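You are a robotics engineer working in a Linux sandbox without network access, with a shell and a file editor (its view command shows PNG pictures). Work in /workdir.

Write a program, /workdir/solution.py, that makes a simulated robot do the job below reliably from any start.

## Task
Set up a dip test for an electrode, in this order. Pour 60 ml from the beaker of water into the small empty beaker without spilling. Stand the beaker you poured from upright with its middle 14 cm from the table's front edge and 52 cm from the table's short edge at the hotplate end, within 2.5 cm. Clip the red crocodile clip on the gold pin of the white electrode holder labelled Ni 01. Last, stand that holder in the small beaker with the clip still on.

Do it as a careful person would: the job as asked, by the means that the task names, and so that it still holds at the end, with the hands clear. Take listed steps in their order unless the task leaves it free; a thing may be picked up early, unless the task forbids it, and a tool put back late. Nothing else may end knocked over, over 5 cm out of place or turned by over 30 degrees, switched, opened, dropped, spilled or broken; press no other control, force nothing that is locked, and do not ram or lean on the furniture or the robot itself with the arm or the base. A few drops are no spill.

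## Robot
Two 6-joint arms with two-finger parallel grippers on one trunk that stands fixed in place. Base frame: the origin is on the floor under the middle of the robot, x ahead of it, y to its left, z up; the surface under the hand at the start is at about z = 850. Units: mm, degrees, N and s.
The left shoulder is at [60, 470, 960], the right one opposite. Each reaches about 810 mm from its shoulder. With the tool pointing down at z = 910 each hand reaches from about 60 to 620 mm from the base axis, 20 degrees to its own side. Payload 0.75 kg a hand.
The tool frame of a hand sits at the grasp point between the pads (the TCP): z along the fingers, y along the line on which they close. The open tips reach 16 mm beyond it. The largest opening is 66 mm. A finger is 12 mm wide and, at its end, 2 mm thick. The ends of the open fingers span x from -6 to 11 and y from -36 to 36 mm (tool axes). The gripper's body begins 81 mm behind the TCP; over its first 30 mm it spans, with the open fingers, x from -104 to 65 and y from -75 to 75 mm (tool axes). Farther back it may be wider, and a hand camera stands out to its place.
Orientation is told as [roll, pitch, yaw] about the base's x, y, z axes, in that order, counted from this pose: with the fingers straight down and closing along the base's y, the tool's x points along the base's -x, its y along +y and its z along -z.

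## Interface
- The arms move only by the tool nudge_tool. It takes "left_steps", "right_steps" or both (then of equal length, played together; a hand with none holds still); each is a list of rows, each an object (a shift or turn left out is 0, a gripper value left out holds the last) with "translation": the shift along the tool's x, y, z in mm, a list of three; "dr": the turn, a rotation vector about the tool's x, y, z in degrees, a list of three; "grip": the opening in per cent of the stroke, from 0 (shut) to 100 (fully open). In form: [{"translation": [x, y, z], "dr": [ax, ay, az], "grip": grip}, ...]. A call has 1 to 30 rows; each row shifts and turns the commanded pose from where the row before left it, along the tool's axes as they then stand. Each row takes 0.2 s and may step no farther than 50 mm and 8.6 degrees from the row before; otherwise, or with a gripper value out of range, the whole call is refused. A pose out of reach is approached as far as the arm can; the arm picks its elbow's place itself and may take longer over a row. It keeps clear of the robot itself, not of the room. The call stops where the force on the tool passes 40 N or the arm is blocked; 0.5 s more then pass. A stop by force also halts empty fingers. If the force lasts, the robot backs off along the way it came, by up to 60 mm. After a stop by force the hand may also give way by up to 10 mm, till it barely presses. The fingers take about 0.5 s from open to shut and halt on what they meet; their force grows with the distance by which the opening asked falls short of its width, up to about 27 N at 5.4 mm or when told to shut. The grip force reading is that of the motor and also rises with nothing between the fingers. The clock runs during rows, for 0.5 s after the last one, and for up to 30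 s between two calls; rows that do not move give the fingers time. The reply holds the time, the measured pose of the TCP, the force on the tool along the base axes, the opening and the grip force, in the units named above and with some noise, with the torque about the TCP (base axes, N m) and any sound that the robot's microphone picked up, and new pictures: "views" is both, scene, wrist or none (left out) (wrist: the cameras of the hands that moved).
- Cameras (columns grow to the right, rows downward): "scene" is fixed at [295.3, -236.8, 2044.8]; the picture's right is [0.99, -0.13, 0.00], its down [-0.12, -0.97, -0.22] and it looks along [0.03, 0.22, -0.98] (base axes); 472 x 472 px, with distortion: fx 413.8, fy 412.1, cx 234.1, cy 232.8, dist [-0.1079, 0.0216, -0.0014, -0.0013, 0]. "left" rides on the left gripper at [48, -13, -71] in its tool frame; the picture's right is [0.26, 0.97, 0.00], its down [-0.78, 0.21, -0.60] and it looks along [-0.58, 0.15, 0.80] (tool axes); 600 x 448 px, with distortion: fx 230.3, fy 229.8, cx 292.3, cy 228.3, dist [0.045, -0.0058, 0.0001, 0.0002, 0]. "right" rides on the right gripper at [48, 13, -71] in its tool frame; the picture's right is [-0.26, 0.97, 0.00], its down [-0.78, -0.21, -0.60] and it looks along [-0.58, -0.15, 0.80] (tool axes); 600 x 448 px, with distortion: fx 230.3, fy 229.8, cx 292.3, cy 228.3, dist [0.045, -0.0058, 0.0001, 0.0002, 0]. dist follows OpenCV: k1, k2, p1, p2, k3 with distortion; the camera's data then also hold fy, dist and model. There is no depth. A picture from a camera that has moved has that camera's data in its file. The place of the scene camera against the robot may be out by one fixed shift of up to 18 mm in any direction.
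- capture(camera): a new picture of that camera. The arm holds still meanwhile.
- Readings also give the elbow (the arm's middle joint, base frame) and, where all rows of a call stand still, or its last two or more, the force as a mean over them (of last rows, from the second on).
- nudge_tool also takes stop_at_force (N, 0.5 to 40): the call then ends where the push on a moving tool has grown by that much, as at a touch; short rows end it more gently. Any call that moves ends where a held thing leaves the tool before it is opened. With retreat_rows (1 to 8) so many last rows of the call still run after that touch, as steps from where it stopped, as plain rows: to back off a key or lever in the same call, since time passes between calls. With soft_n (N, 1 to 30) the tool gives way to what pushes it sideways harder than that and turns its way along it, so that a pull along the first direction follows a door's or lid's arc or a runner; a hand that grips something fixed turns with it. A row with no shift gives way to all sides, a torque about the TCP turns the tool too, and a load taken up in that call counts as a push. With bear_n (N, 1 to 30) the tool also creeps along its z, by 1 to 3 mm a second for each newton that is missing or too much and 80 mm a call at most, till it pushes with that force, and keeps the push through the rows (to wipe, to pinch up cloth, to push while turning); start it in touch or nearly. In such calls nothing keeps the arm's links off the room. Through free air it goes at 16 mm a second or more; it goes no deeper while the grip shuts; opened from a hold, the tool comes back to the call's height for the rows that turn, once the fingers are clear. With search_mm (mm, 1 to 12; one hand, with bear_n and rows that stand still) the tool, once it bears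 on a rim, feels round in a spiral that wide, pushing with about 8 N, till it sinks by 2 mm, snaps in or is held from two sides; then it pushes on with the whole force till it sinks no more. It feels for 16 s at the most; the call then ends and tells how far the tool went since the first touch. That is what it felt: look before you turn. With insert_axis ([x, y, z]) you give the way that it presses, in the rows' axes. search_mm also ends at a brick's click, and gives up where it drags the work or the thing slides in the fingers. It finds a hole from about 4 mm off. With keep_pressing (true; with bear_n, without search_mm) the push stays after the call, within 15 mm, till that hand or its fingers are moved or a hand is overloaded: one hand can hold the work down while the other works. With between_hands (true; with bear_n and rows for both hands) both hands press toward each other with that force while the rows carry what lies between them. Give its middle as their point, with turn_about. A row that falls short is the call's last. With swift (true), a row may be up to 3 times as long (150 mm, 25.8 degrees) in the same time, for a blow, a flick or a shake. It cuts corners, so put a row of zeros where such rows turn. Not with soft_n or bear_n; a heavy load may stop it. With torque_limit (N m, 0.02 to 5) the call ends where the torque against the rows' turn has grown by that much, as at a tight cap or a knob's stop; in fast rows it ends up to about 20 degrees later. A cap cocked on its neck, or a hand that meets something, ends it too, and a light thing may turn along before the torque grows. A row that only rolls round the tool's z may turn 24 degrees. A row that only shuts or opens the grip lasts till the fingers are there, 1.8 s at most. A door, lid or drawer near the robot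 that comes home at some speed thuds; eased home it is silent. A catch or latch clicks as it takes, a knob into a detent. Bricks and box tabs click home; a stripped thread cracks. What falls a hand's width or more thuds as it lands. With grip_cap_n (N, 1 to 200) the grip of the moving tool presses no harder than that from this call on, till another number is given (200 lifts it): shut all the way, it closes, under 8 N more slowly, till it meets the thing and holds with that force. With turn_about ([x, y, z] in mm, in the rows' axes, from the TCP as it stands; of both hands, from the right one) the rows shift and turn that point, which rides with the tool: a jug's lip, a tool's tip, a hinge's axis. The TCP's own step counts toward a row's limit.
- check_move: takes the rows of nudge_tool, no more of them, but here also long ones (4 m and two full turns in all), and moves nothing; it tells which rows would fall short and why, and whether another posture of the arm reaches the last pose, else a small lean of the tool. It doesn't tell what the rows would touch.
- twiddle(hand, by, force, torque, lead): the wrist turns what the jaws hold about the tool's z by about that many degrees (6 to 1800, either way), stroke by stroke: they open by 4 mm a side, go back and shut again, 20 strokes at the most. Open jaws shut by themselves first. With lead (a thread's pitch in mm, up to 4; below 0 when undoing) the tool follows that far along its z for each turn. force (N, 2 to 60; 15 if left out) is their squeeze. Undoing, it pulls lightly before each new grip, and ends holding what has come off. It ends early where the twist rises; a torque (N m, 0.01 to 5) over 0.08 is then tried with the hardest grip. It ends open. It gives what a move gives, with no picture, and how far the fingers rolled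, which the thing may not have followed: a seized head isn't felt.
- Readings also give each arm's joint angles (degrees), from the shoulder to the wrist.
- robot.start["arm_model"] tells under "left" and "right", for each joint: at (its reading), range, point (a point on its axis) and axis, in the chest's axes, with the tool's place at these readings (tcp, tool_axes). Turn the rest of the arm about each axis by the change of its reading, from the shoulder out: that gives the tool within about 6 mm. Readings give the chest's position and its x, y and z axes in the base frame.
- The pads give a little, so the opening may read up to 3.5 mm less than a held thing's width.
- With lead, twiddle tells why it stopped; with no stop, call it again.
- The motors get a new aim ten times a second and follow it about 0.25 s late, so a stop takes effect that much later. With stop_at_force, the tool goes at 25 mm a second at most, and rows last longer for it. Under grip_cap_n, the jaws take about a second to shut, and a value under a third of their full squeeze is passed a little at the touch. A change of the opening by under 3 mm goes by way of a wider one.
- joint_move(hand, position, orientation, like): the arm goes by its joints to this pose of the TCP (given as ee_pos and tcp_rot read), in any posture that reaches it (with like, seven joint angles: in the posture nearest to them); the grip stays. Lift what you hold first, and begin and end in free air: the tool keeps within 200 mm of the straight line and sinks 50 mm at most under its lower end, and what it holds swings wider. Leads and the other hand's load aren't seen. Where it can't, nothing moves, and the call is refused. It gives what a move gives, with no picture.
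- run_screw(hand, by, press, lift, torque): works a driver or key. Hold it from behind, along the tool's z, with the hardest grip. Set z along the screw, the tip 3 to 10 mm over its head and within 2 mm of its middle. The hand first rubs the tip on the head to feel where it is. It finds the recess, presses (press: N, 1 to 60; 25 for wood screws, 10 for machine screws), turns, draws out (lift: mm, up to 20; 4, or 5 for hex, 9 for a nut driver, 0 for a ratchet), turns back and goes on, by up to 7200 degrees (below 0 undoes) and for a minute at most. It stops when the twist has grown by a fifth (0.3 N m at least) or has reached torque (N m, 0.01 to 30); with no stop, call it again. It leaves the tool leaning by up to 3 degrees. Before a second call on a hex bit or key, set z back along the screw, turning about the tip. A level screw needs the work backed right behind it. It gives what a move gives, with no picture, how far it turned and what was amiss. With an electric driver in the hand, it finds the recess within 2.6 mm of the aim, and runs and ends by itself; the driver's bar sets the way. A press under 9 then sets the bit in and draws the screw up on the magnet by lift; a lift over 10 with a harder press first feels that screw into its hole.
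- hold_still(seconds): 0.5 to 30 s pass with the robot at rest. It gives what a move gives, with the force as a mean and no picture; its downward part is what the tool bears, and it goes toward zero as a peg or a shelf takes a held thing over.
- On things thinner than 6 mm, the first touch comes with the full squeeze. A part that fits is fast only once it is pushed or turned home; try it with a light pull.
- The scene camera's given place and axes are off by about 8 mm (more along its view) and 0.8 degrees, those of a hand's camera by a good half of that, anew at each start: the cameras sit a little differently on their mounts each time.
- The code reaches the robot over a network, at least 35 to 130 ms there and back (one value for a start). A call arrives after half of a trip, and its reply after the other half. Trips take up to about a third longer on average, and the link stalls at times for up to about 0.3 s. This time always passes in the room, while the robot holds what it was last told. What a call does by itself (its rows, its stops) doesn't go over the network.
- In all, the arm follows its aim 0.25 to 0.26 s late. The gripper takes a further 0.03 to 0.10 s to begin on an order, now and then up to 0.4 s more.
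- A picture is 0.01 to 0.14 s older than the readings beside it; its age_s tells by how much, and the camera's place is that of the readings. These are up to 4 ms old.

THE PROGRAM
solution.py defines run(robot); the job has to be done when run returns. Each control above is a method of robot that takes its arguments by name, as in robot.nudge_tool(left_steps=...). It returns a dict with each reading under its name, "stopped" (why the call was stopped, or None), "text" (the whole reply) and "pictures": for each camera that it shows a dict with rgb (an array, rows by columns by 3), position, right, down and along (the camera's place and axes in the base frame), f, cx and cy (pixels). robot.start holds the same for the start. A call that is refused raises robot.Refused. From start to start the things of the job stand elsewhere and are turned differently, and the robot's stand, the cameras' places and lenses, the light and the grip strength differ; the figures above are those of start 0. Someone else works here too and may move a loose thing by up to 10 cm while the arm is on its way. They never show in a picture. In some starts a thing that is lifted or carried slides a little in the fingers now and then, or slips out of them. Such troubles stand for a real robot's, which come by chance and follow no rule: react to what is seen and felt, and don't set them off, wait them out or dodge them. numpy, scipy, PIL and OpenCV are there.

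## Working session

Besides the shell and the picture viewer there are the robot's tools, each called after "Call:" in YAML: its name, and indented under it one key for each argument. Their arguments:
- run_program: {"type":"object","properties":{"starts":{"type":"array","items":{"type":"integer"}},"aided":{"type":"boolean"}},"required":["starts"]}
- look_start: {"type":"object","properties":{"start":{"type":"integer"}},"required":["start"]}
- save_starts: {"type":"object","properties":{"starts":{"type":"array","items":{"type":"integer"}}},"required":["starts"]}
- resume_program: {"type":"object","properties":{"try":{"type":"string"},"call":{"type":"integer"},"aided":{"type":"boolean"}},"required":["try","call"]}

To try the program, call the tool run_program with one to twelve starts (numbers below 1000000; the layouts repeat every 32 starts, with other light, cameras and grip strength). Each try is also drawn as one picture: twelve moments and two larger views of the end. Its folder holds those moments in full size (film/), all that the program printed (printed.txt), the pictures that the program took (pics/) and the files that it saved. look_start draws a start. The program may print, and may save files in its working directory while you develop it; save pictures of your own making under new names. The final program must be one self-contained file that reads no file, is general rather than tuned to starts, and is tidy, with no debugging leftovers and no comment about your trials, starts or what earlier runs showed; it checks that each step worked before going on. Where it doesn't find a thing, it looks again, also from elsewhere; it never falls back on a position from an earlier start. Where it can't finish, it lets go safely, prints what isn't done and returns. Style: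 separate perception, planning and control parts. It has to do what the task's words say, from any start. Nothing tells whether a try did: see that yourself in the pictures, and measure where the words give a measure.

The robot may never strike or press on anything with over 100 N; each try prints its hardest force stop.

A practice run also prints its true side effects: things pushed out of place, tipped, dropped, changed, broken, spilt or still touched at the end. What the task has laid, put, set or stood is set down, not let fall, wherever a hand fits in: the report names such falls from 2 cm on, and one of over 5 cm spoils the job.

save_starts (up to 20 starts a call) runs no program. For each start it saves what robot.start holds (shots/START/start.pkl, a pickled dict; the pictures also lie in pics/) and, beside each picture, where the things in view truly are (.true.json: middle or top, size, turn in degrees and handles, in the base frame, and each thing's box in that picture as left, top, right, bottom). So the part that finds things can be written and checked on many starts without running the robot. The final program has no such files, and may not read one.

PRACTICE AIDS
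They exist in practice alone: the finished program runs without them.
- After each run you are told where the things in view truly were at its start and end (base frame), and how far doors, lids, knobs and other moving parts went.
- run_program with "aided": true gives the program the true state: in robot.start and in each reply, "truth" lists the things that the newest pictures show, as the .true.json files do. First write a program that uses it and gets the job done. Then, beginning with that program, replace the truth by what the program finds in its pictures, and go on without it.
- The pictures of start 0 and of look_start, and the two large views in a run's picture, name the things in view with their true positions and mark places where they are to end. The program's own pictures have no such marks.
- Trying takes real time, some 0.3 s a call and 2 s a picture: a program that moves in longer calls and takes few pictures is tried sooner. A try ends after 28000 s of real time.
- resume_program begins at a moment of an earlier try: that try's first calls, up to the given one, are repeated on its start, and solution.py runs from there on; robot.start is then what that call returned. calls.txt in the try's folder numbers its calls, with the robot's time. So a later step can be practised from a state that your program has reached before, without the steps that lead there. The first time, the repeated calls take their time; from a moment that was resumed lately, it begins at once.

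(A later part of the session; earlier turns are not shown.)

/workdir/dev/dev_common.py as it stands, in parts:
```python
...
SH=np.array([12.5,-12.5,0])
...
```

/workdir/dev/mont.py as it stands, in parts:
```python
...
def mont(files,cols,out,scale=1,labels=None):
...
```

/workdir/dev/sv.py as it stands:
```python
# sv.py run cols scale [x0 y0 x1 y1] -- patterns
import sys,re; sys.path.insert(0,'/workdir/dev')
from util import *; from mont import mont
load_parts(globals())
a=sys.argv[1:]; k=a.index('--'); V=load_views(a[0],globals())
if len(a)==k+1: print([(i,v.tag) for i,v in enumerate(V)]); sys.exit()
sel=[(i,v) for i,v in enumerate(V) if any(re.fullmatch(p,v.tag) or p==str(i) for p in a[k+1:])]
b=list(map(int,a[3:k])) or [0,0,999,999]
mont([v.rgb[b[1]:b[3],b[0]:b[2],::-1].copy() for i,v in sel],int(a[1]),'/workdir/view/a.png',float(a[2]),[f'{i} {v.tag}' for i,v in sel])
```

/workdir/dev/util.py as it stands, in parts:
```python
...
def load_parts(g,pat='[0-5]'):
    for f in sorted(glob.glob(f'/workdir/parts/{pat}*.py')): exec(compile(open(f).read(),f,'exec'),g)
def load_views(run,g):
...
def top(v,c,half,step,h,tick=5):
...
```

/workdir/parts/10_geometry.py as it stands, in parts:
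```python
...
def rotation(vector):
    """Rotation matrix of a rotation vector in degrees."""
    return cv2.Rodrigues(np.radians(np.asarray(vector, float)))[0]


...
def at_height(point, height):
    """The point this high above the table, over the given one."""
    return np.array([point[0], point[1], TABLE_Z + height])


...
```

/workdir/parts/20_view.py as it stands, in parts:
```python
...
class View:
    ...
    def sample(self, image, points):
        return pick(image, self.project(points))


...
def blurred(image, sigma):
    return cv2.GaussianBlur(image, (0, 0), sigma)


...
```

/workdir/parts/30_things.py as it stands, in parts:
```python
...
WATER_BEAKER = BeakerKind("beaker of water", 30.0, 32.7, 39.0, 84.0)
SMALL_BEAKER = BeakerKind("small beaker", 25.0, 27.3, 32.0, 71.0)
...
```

View /workdir/view/a.png

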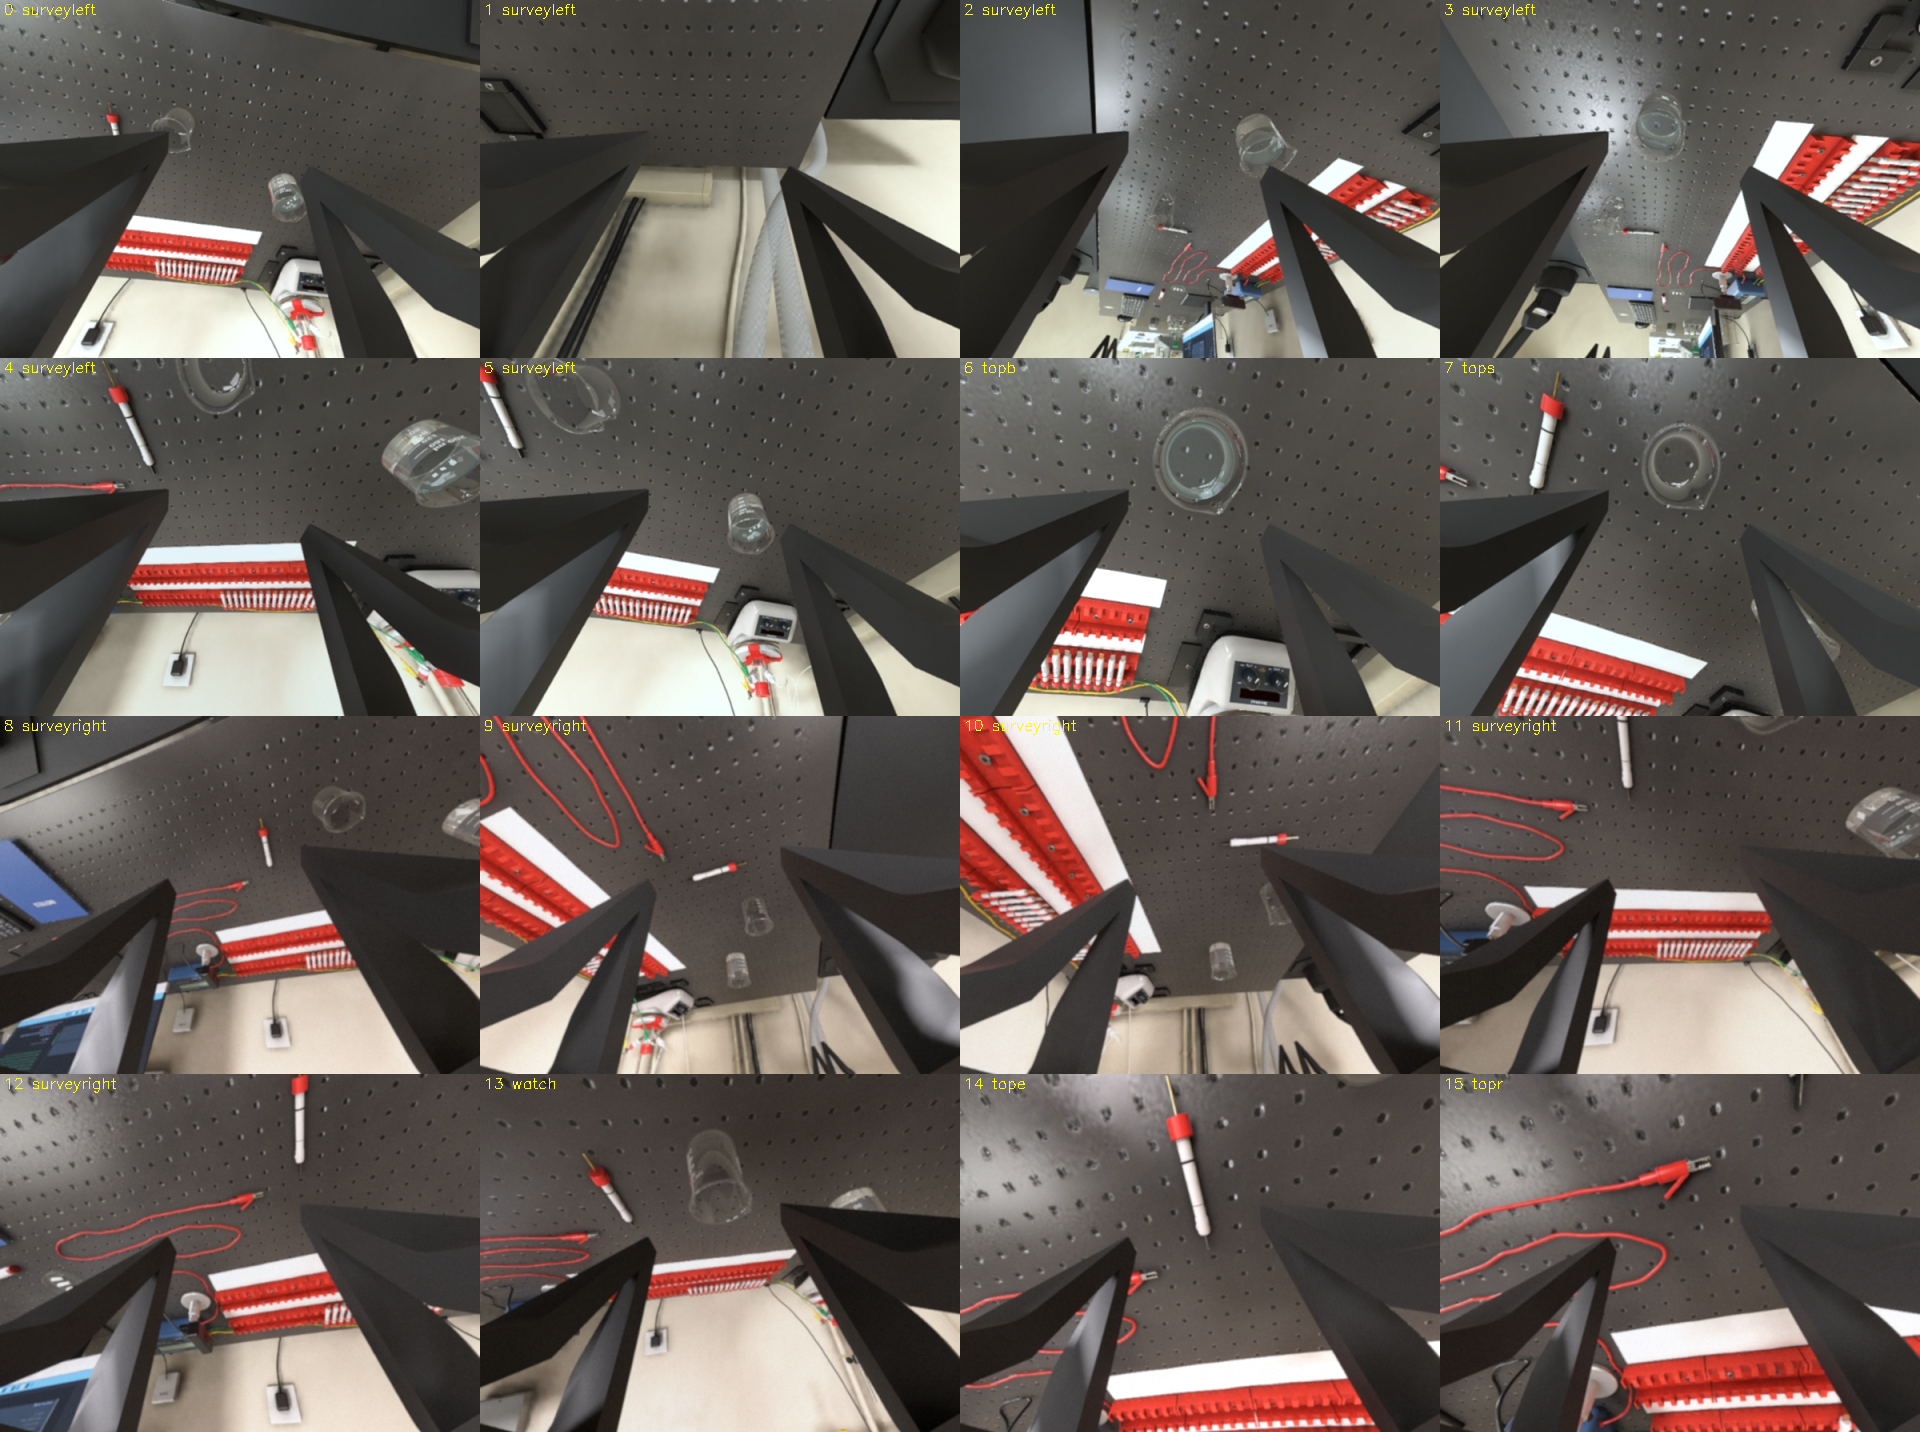

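```bash
cd /workdir && cat > dev/t8.py <<'E'
import sys; sys.path.insert(0,'dev')
from util import *; from mont import mont
load_parts(globals()); SH=np.array([12.5,-12.5,0])
ims=[];lab=[]
for run in sorted(glob.glob('runs/01[67]*')):
    V=load_views(run[5:],globals())
    for i,n,k in ((6,'rinse beaker',WATER_BEAKER),(7,'small beaker',SMALL_BEAKER)):
        v=V[i]; t=v.d['truth'][n]; c=np.array(t['centre'])+SH
        im=top(v,c,48,0.4,k.height); ims.append(np.clip(im*1.6,0,255).astype(np.uint8)); lab.append(f"{run[9:]} {t['yaw']}")
mont(ims,7,'view/a.png',1,lab)
E
python dev/t8.py
```

```text
(no output)
```

View /workdir/view/a.png

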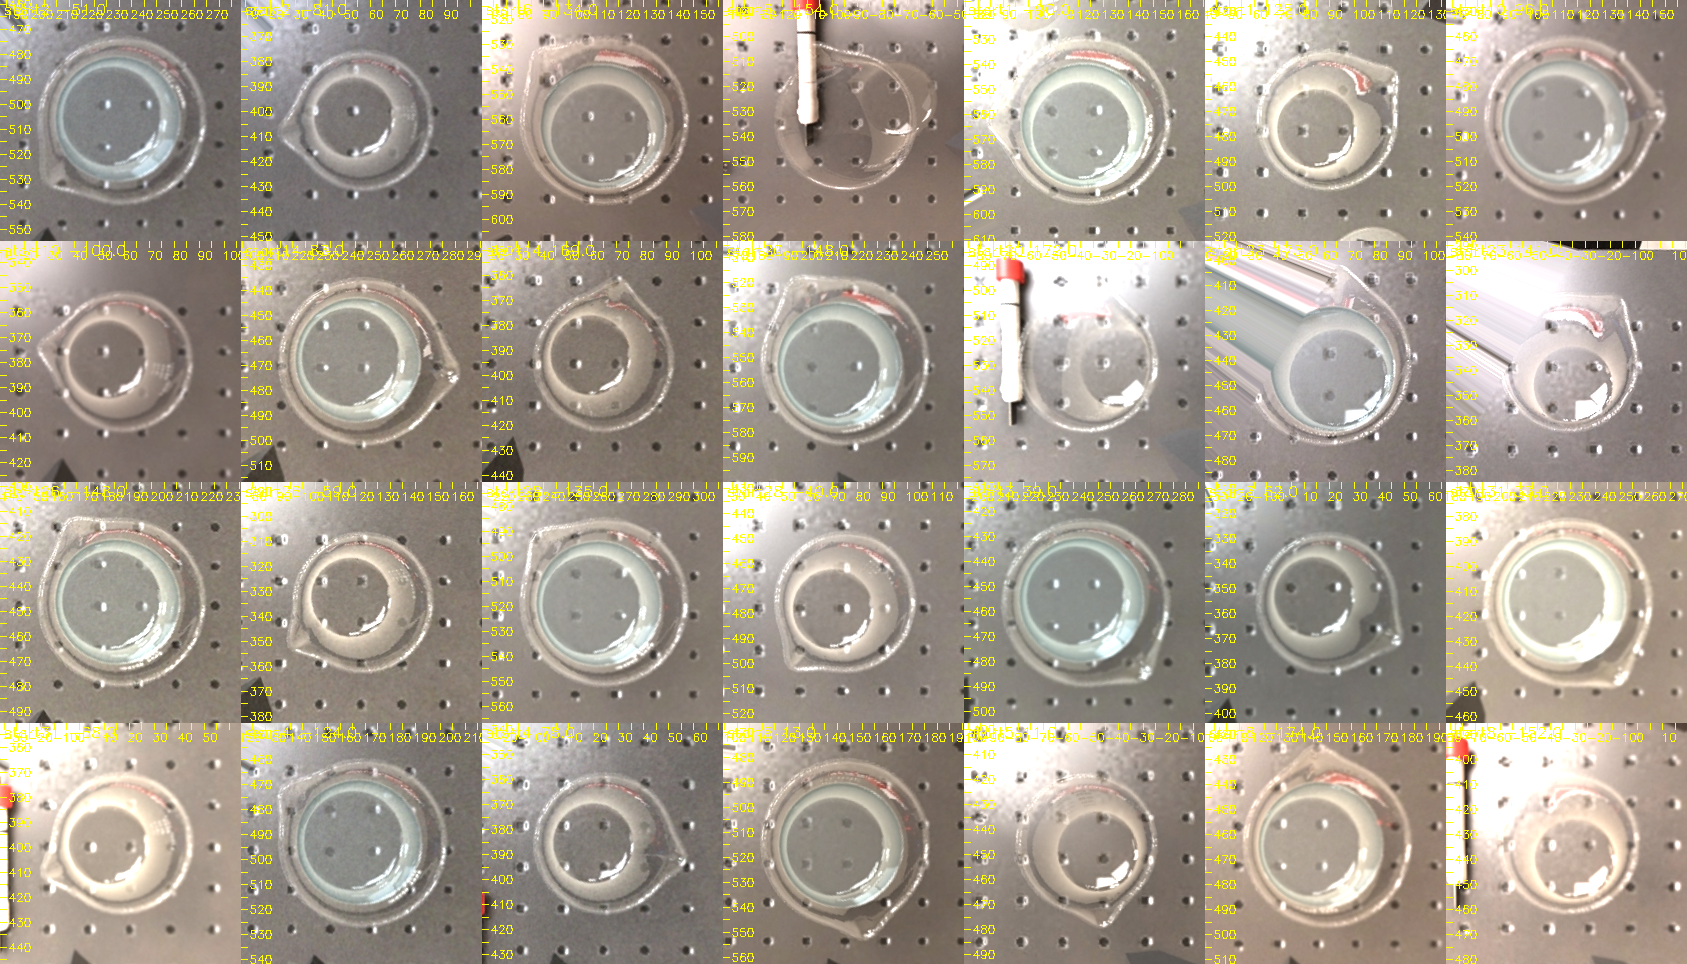

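```bash
cd /workdir && cat > dev/t8.py <<'E'
import sys; sys.path.insert(0,'dev')
from util import *; from mont import mont
load_parts(globals()); SH=np.array([12.5,-12.5,0])
A={0:[],1:[]}
for run in sorted(glob.glob('runs/01[67]*')):
    V=load_views(run[5:],globals())
    print(run,V[0].focal,V[0].centre,V[8].focal,V[8].centre)
    for j,(i,n,k) in enumerate(((6,'rinse beaker',WATER_BEAKER),(7,'small beaker',SMALL_BEAKER))):
        v=V[i]; t=v.d['truth'][n]; c=np.array(t['centre'])+SH
        a=np.radians(np.arange(-180,180,0.5)+t['yaw']); r=np.arange(20,44,0.1)
        best=None
        L=np.log(v.grey+15); L=blurred(L,.6)-blurred(L,2)
        for dx in np.arange(-3,3.1,.25):
          for dy in np.arange(-3,3.1,.25):
            aa=a[abs(np.arange(-180,180,0.5))>40]
            P=at_height(c,k.height)+[dx,dy,0]+(k.rim-.7)*np.stack([np.cos(aa),np.sin(aa),0*aa],-1)
            s=np.clip(v.sample(L,P),-.08,.08).mean()
            if best is None or s>best[0]: best=(s,dx,dy)
        d=rotation([0,0,-t['yaw']])@[best[1],best[2],0]
        print('  ',n,best,d)
        P=at_height(c,k.height)+[best[1],best[2],0]+r[:,None,None]*np.stack([np.cos(a),np.sin(a),0*a],-1)
        im=v.sample(np.log(v.grey+15),P); im=im-np.median(im[-60:],0)
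        A[j].append(im)
ims=[]
for j in A:
    m=np.median(A[j],0); ims.append(cv2.cvtColor(np.clip(60+500*m,0,255).astype(np.uint8),8))
    for rr in range(20,44,2): cv2.putText(ims[-1],str(rr),(0,(rr-20)*10+4),0,.35,(0,255,255))
    for aa in range(-150,180,30): cv2.putText(ims[-1],'|'+str(aa),((aa+180)*2-2,10),0,.35,(0,255,255))
    print(np.round(np.c_[r,m[:,:200].mean(1)][::5].T,2))
mont(ims,1,'view/a.png',2)
E
python dev/t8.py
```

```text
runs/016_start2 [230.3 229.8] [292.3 228.3] [230.3 229.8] [292.3 228.3]
   rinse beaker (np.float32(0.06264968), np.float64(0.0), np.float64(0.75)) [-0.58  0.47  0.  ]
   small beaker (np.float32(0.06982563), np.float64(0.0), np.float64(0.75)) [-0.74  0.12  0.  ]
runs/016_start6 [230.3 229.8] [292.3 228.3] [230.3 229.8] [292.3 228.3]
   rinse beaker (np.float32(0.05968268), np.float64(0.25), np.float64(0.75)) [-0.71 -0.34  0.  ]
   small beaker (np.float32(0.03863975), np.float64(1.0), np.float64(0.75)) [-1.23 -0.24  0.  ]
runs/017_start1 [230.3 229.8] [292.3 228.3] [230.3 229.8] [292.3 228.3]
   rinse beaker (np.float32(0.06123365), np.float64(0.0), np.float64(1.0)) [-1.  0.  0.]
   small beaker (np.float32(0.055602275), np.float64(0.0), np.float64(0.5)) [ 0.41 -0.29  0.  ]
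runs/017_start10 [230.3 229.8] [292.3 228.3] [230.3 229.8] [292.3 228.3]
   rinse beaker (np.float32(0.04922553), np.float64(0.0), np.float64(0.5)) [ 0.5  -0.05  0.  ]
   small beaker (np.float32(0.068890505), np.float64(0.25), np.float64(1.0)) [-1.03  0.07  0.  ]
runs/017_start14 [230.3 229.8] [292.3 228.3] [230.3 229.8] [292.3 228.3]
   rinse beaker (np.float32(0.05725716), np.float64(0.0), np.float64(0.75)) [0.74 0.09 0.  ]
   small beaker (np.float32(0.069378644), np.float64(0.25), np.float64(0.5)) [-0.15 -0.54  0.  ]
runs/017_start20 [230.3 229.8] [292.3 228.3] [230.3 229.8] [292.3 228.3]
   rinse beaker (np.float32(0.062137466), np.float64(0.0), np.float64(0.75)) [-0.4  -0.64  0.  ]
   small beaker (np.float32(0.044120792), np.float64(0.5), np.float64(1.25)) [-0.32 -1.31  0.  ]
runs/017_start23 [230.3 229.8] [292.3 228.3] [230.3 229.8] [292.3 228.3]
   rinse beaker (np.float32(0.04570708), np.float64(0.75), np.float64(1.25)) [-0.59 -1.33  0.  ]
   small beaker (np.float32(0.04753602), np.float64(1.0), np.float64(1.0)) [-0.15 -1.41  0.  ]
runs/017_start26 [230.3 229.8] [292.3 228.3] [230.3 229.8] [292.3 228.3]
   rinse beaker (np.float32(0.06508703), np.float64(0.25), np.float64(0.75)) [-0.61 -0.5   0.  ]
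   small beaker (np.float32(0.06968328), np.float64(0.25), np.float64(0.5)) [-0.3   0.47  0.  ]
runs/017_start28 [230.3 229.8] [292.3 228.3] [230.3 229.8] [292.3 228.3]
   rinse beaker (np.float32(0.06445038), np.float64(0.0), np.float64(0.75)) [-0.53 -0.53  0.  ]
   small beaker (np.float32(0.06471995), np.float64(-0.25), np.float64(0.75)) [-0.67  0.41  0.  ]
runs/017_start3 [230.3 229.8] [292.3 228.3] [230.3 229.8] [292.3 228.3]
   rinse beaker (np.float32(0.05523126), np.float64(0.25), np.float64(0.5)) [0.51 0.23 0.  ]
   small beaker (np.float32(0.063706115), np.float64(0.25), np.float64(0.5)) [0.56 0.01 0.  ]
runs/017_start31 [230.3 229.8] [292.3 228.3] [230.3 229.8] [292.3 228.3]
   rinse beaker (np.float32(0.056420974), np.float64(0.0), np.float64(0.5)) [0.27 0.42 0.  ]
   small beaker (np.float32(0.06620962), np.float64(0.0), np.float64(0.75)) [-0.7   0.28  0.  ]
runs/017_start4 [230.3 229.8] [292.3 228.3] [230.3 229.8] [292.3 228.3]
   rinse beaker (np.float32(0.06520316), np.float64(0.0), np.float64(0.75)) [-0.62 -0.42  0.  ]
   small beaker (np.float32(0.06222244), np.float64(0.0), np.float64(0.5)) [0.49 0.1  0.  ]
runs/017_start5 [230.3 229.8] [292.3 228.3] [230.3 229.8] [292.3 228.3]
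   rinse beaker (np.float32(0.0480422), np.float64(-0.25), np.float64(0.75)) [-0.07  0.79  0.  ]
   small beaker (np.float32(0.048188854), np.float64(0.0), np.float64(1.0)) [0.19 0.98 0.  ]
runs/017_start8 [230.3 229.8] [292.3 228.3] [230.3 229.8] [292.3 228.3]
   rinse beaker (np.float32(0.06120763), np.float64(0.25), np.float64(0.75)) [-0.33 -0.72  0.  ]
   small beaker (np.float32(0.056493316), np.float64(0.25), np.float64(1.0)) [-0.69 -0.77  0.  ]
[[20.   20.5  21.   21.5  22.   22.5  23.   23.5  24.   24.5  25.   25.5  26.   26.5  27.   27.5  28.   28.5  29.   29.5  30.   30.5  31.   31.5  32.   32.5  33.
  33.5  34.   34.5  35.   35.5  36.   36.5  37.   37.5  38.   38.5  39.   39.5  40.   40.5  41.   41.5  42.   42.5  43.   43.5 ]
 [ 0.31  0.3   0.28  0.27  0.26  0.27  0.27  0.25  0.21  0.18  0.17  0.14  0.1   0.11  0.12  0.1   0.06  0.01 -0.02 -0.03  0.01  0.07  0.12  0.22  0.29  0.3   0.25
   0.14  0.03 -0.01 -0.01 -0.01 -0.01 -0.01 -0.01 -0.01 -0.   -0.   -0.   -0.   -0.   -0.    0.    0.    0.    0.    0.    0.  ]]
[[20.   20.5  21.   21.5  22.   22.5  23.   23.5  24.   24.5  25.   25.5  26.   26.5  27.   27.5  28.   28.5  29.   29.5  30.   30.5  31.   31.5  32.   32.5  33.
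  33.5  34.   34.5  35.   35.5  36.   36.5  37.   37.5  38.   38.5  39.   39.5  40.   40.5  41.   41.5  42.   42.5  43.   43.5 ]
 [ 0.2   0.2   0.19  0.19  0.18  0.16  0.12  0.05  0.01  0.    0.06  0.11  0.2   0.29  0.3   0.24  0.14  0.05 -0.   -0.01 -0.01 -0.01 -0.01 -0.01 -0.01 -0.01 -0.01
  -0.01 -0.01 -0.01 -0.01 -0.   -0.   -0.   -0.   -0.   -0.   -0.   -0.   -0.   -0.   -0.    0.    0.    0.    0.    0.    0.  ]]
```

View /workdir/view/a.png

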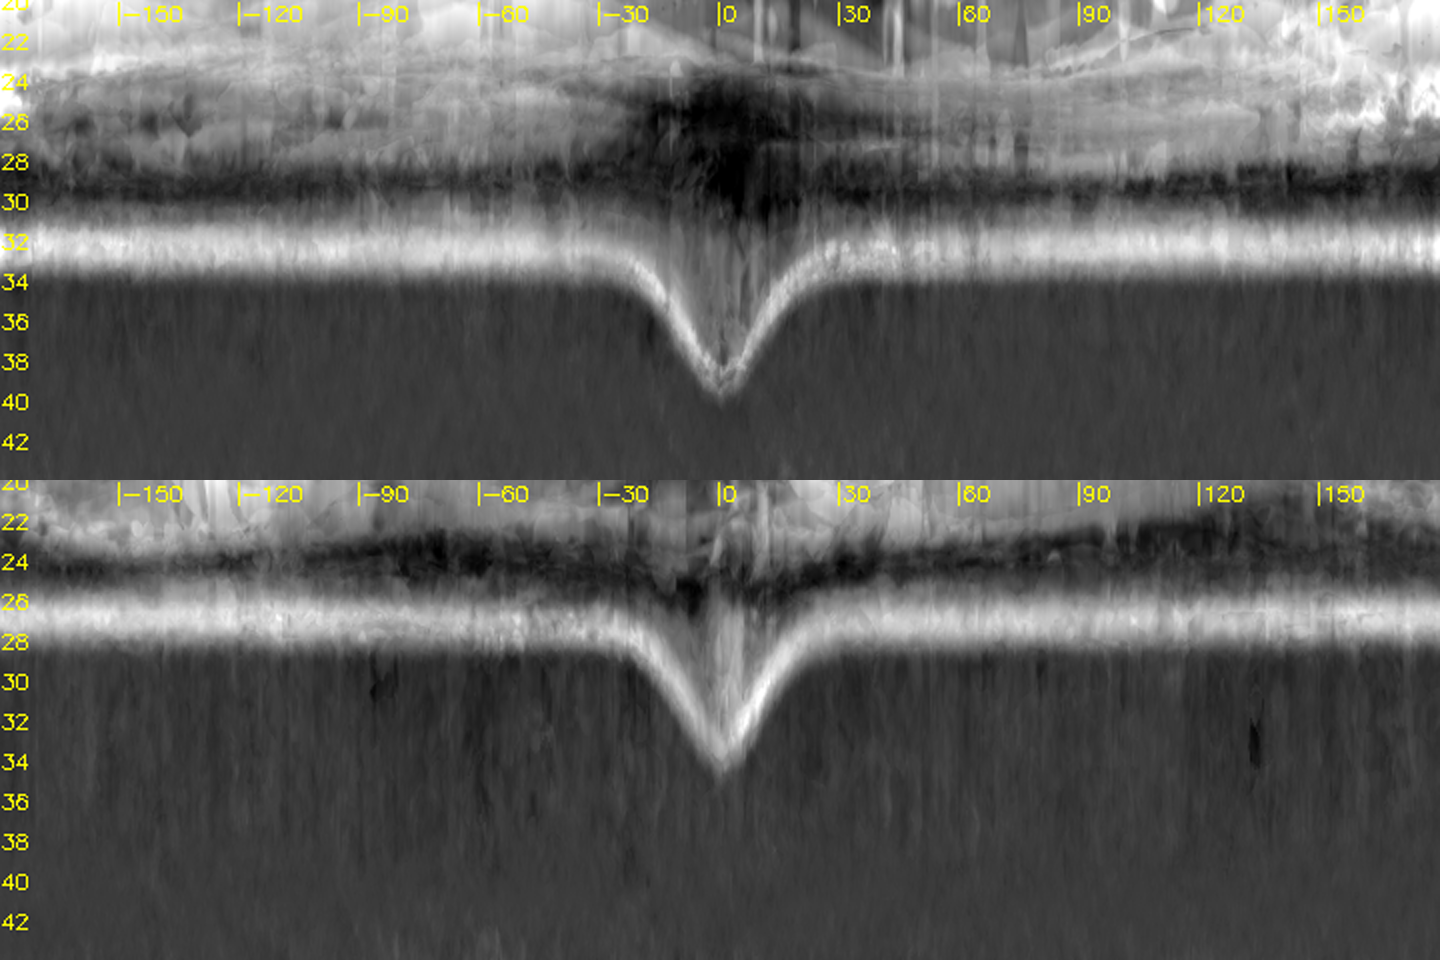

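```bash
cd /workdir && python dev/sv.py 011_start1 3 1 -- && python dev/sv.py 011_start1 3 1 -- pre gripped lifted watch L30 pour30 pour56 L56 after
```

```text
[(0, 'prepleft'), (1, 'prepleft'), (2, 'prepleft'), (3, 'prepright'), (4, 'prepright'), (5, 'prepright'), (6, 'pre'), (7, 'pre'), (8, 'gripped'), (9, 'lifted'), (10, 'watch'), (11, 'L30'), (12, 'pour30'), (13, 'pour56'), (14, 'held0'), (15, 'held1'), (16, 'L56'), (17, 'after')]
```

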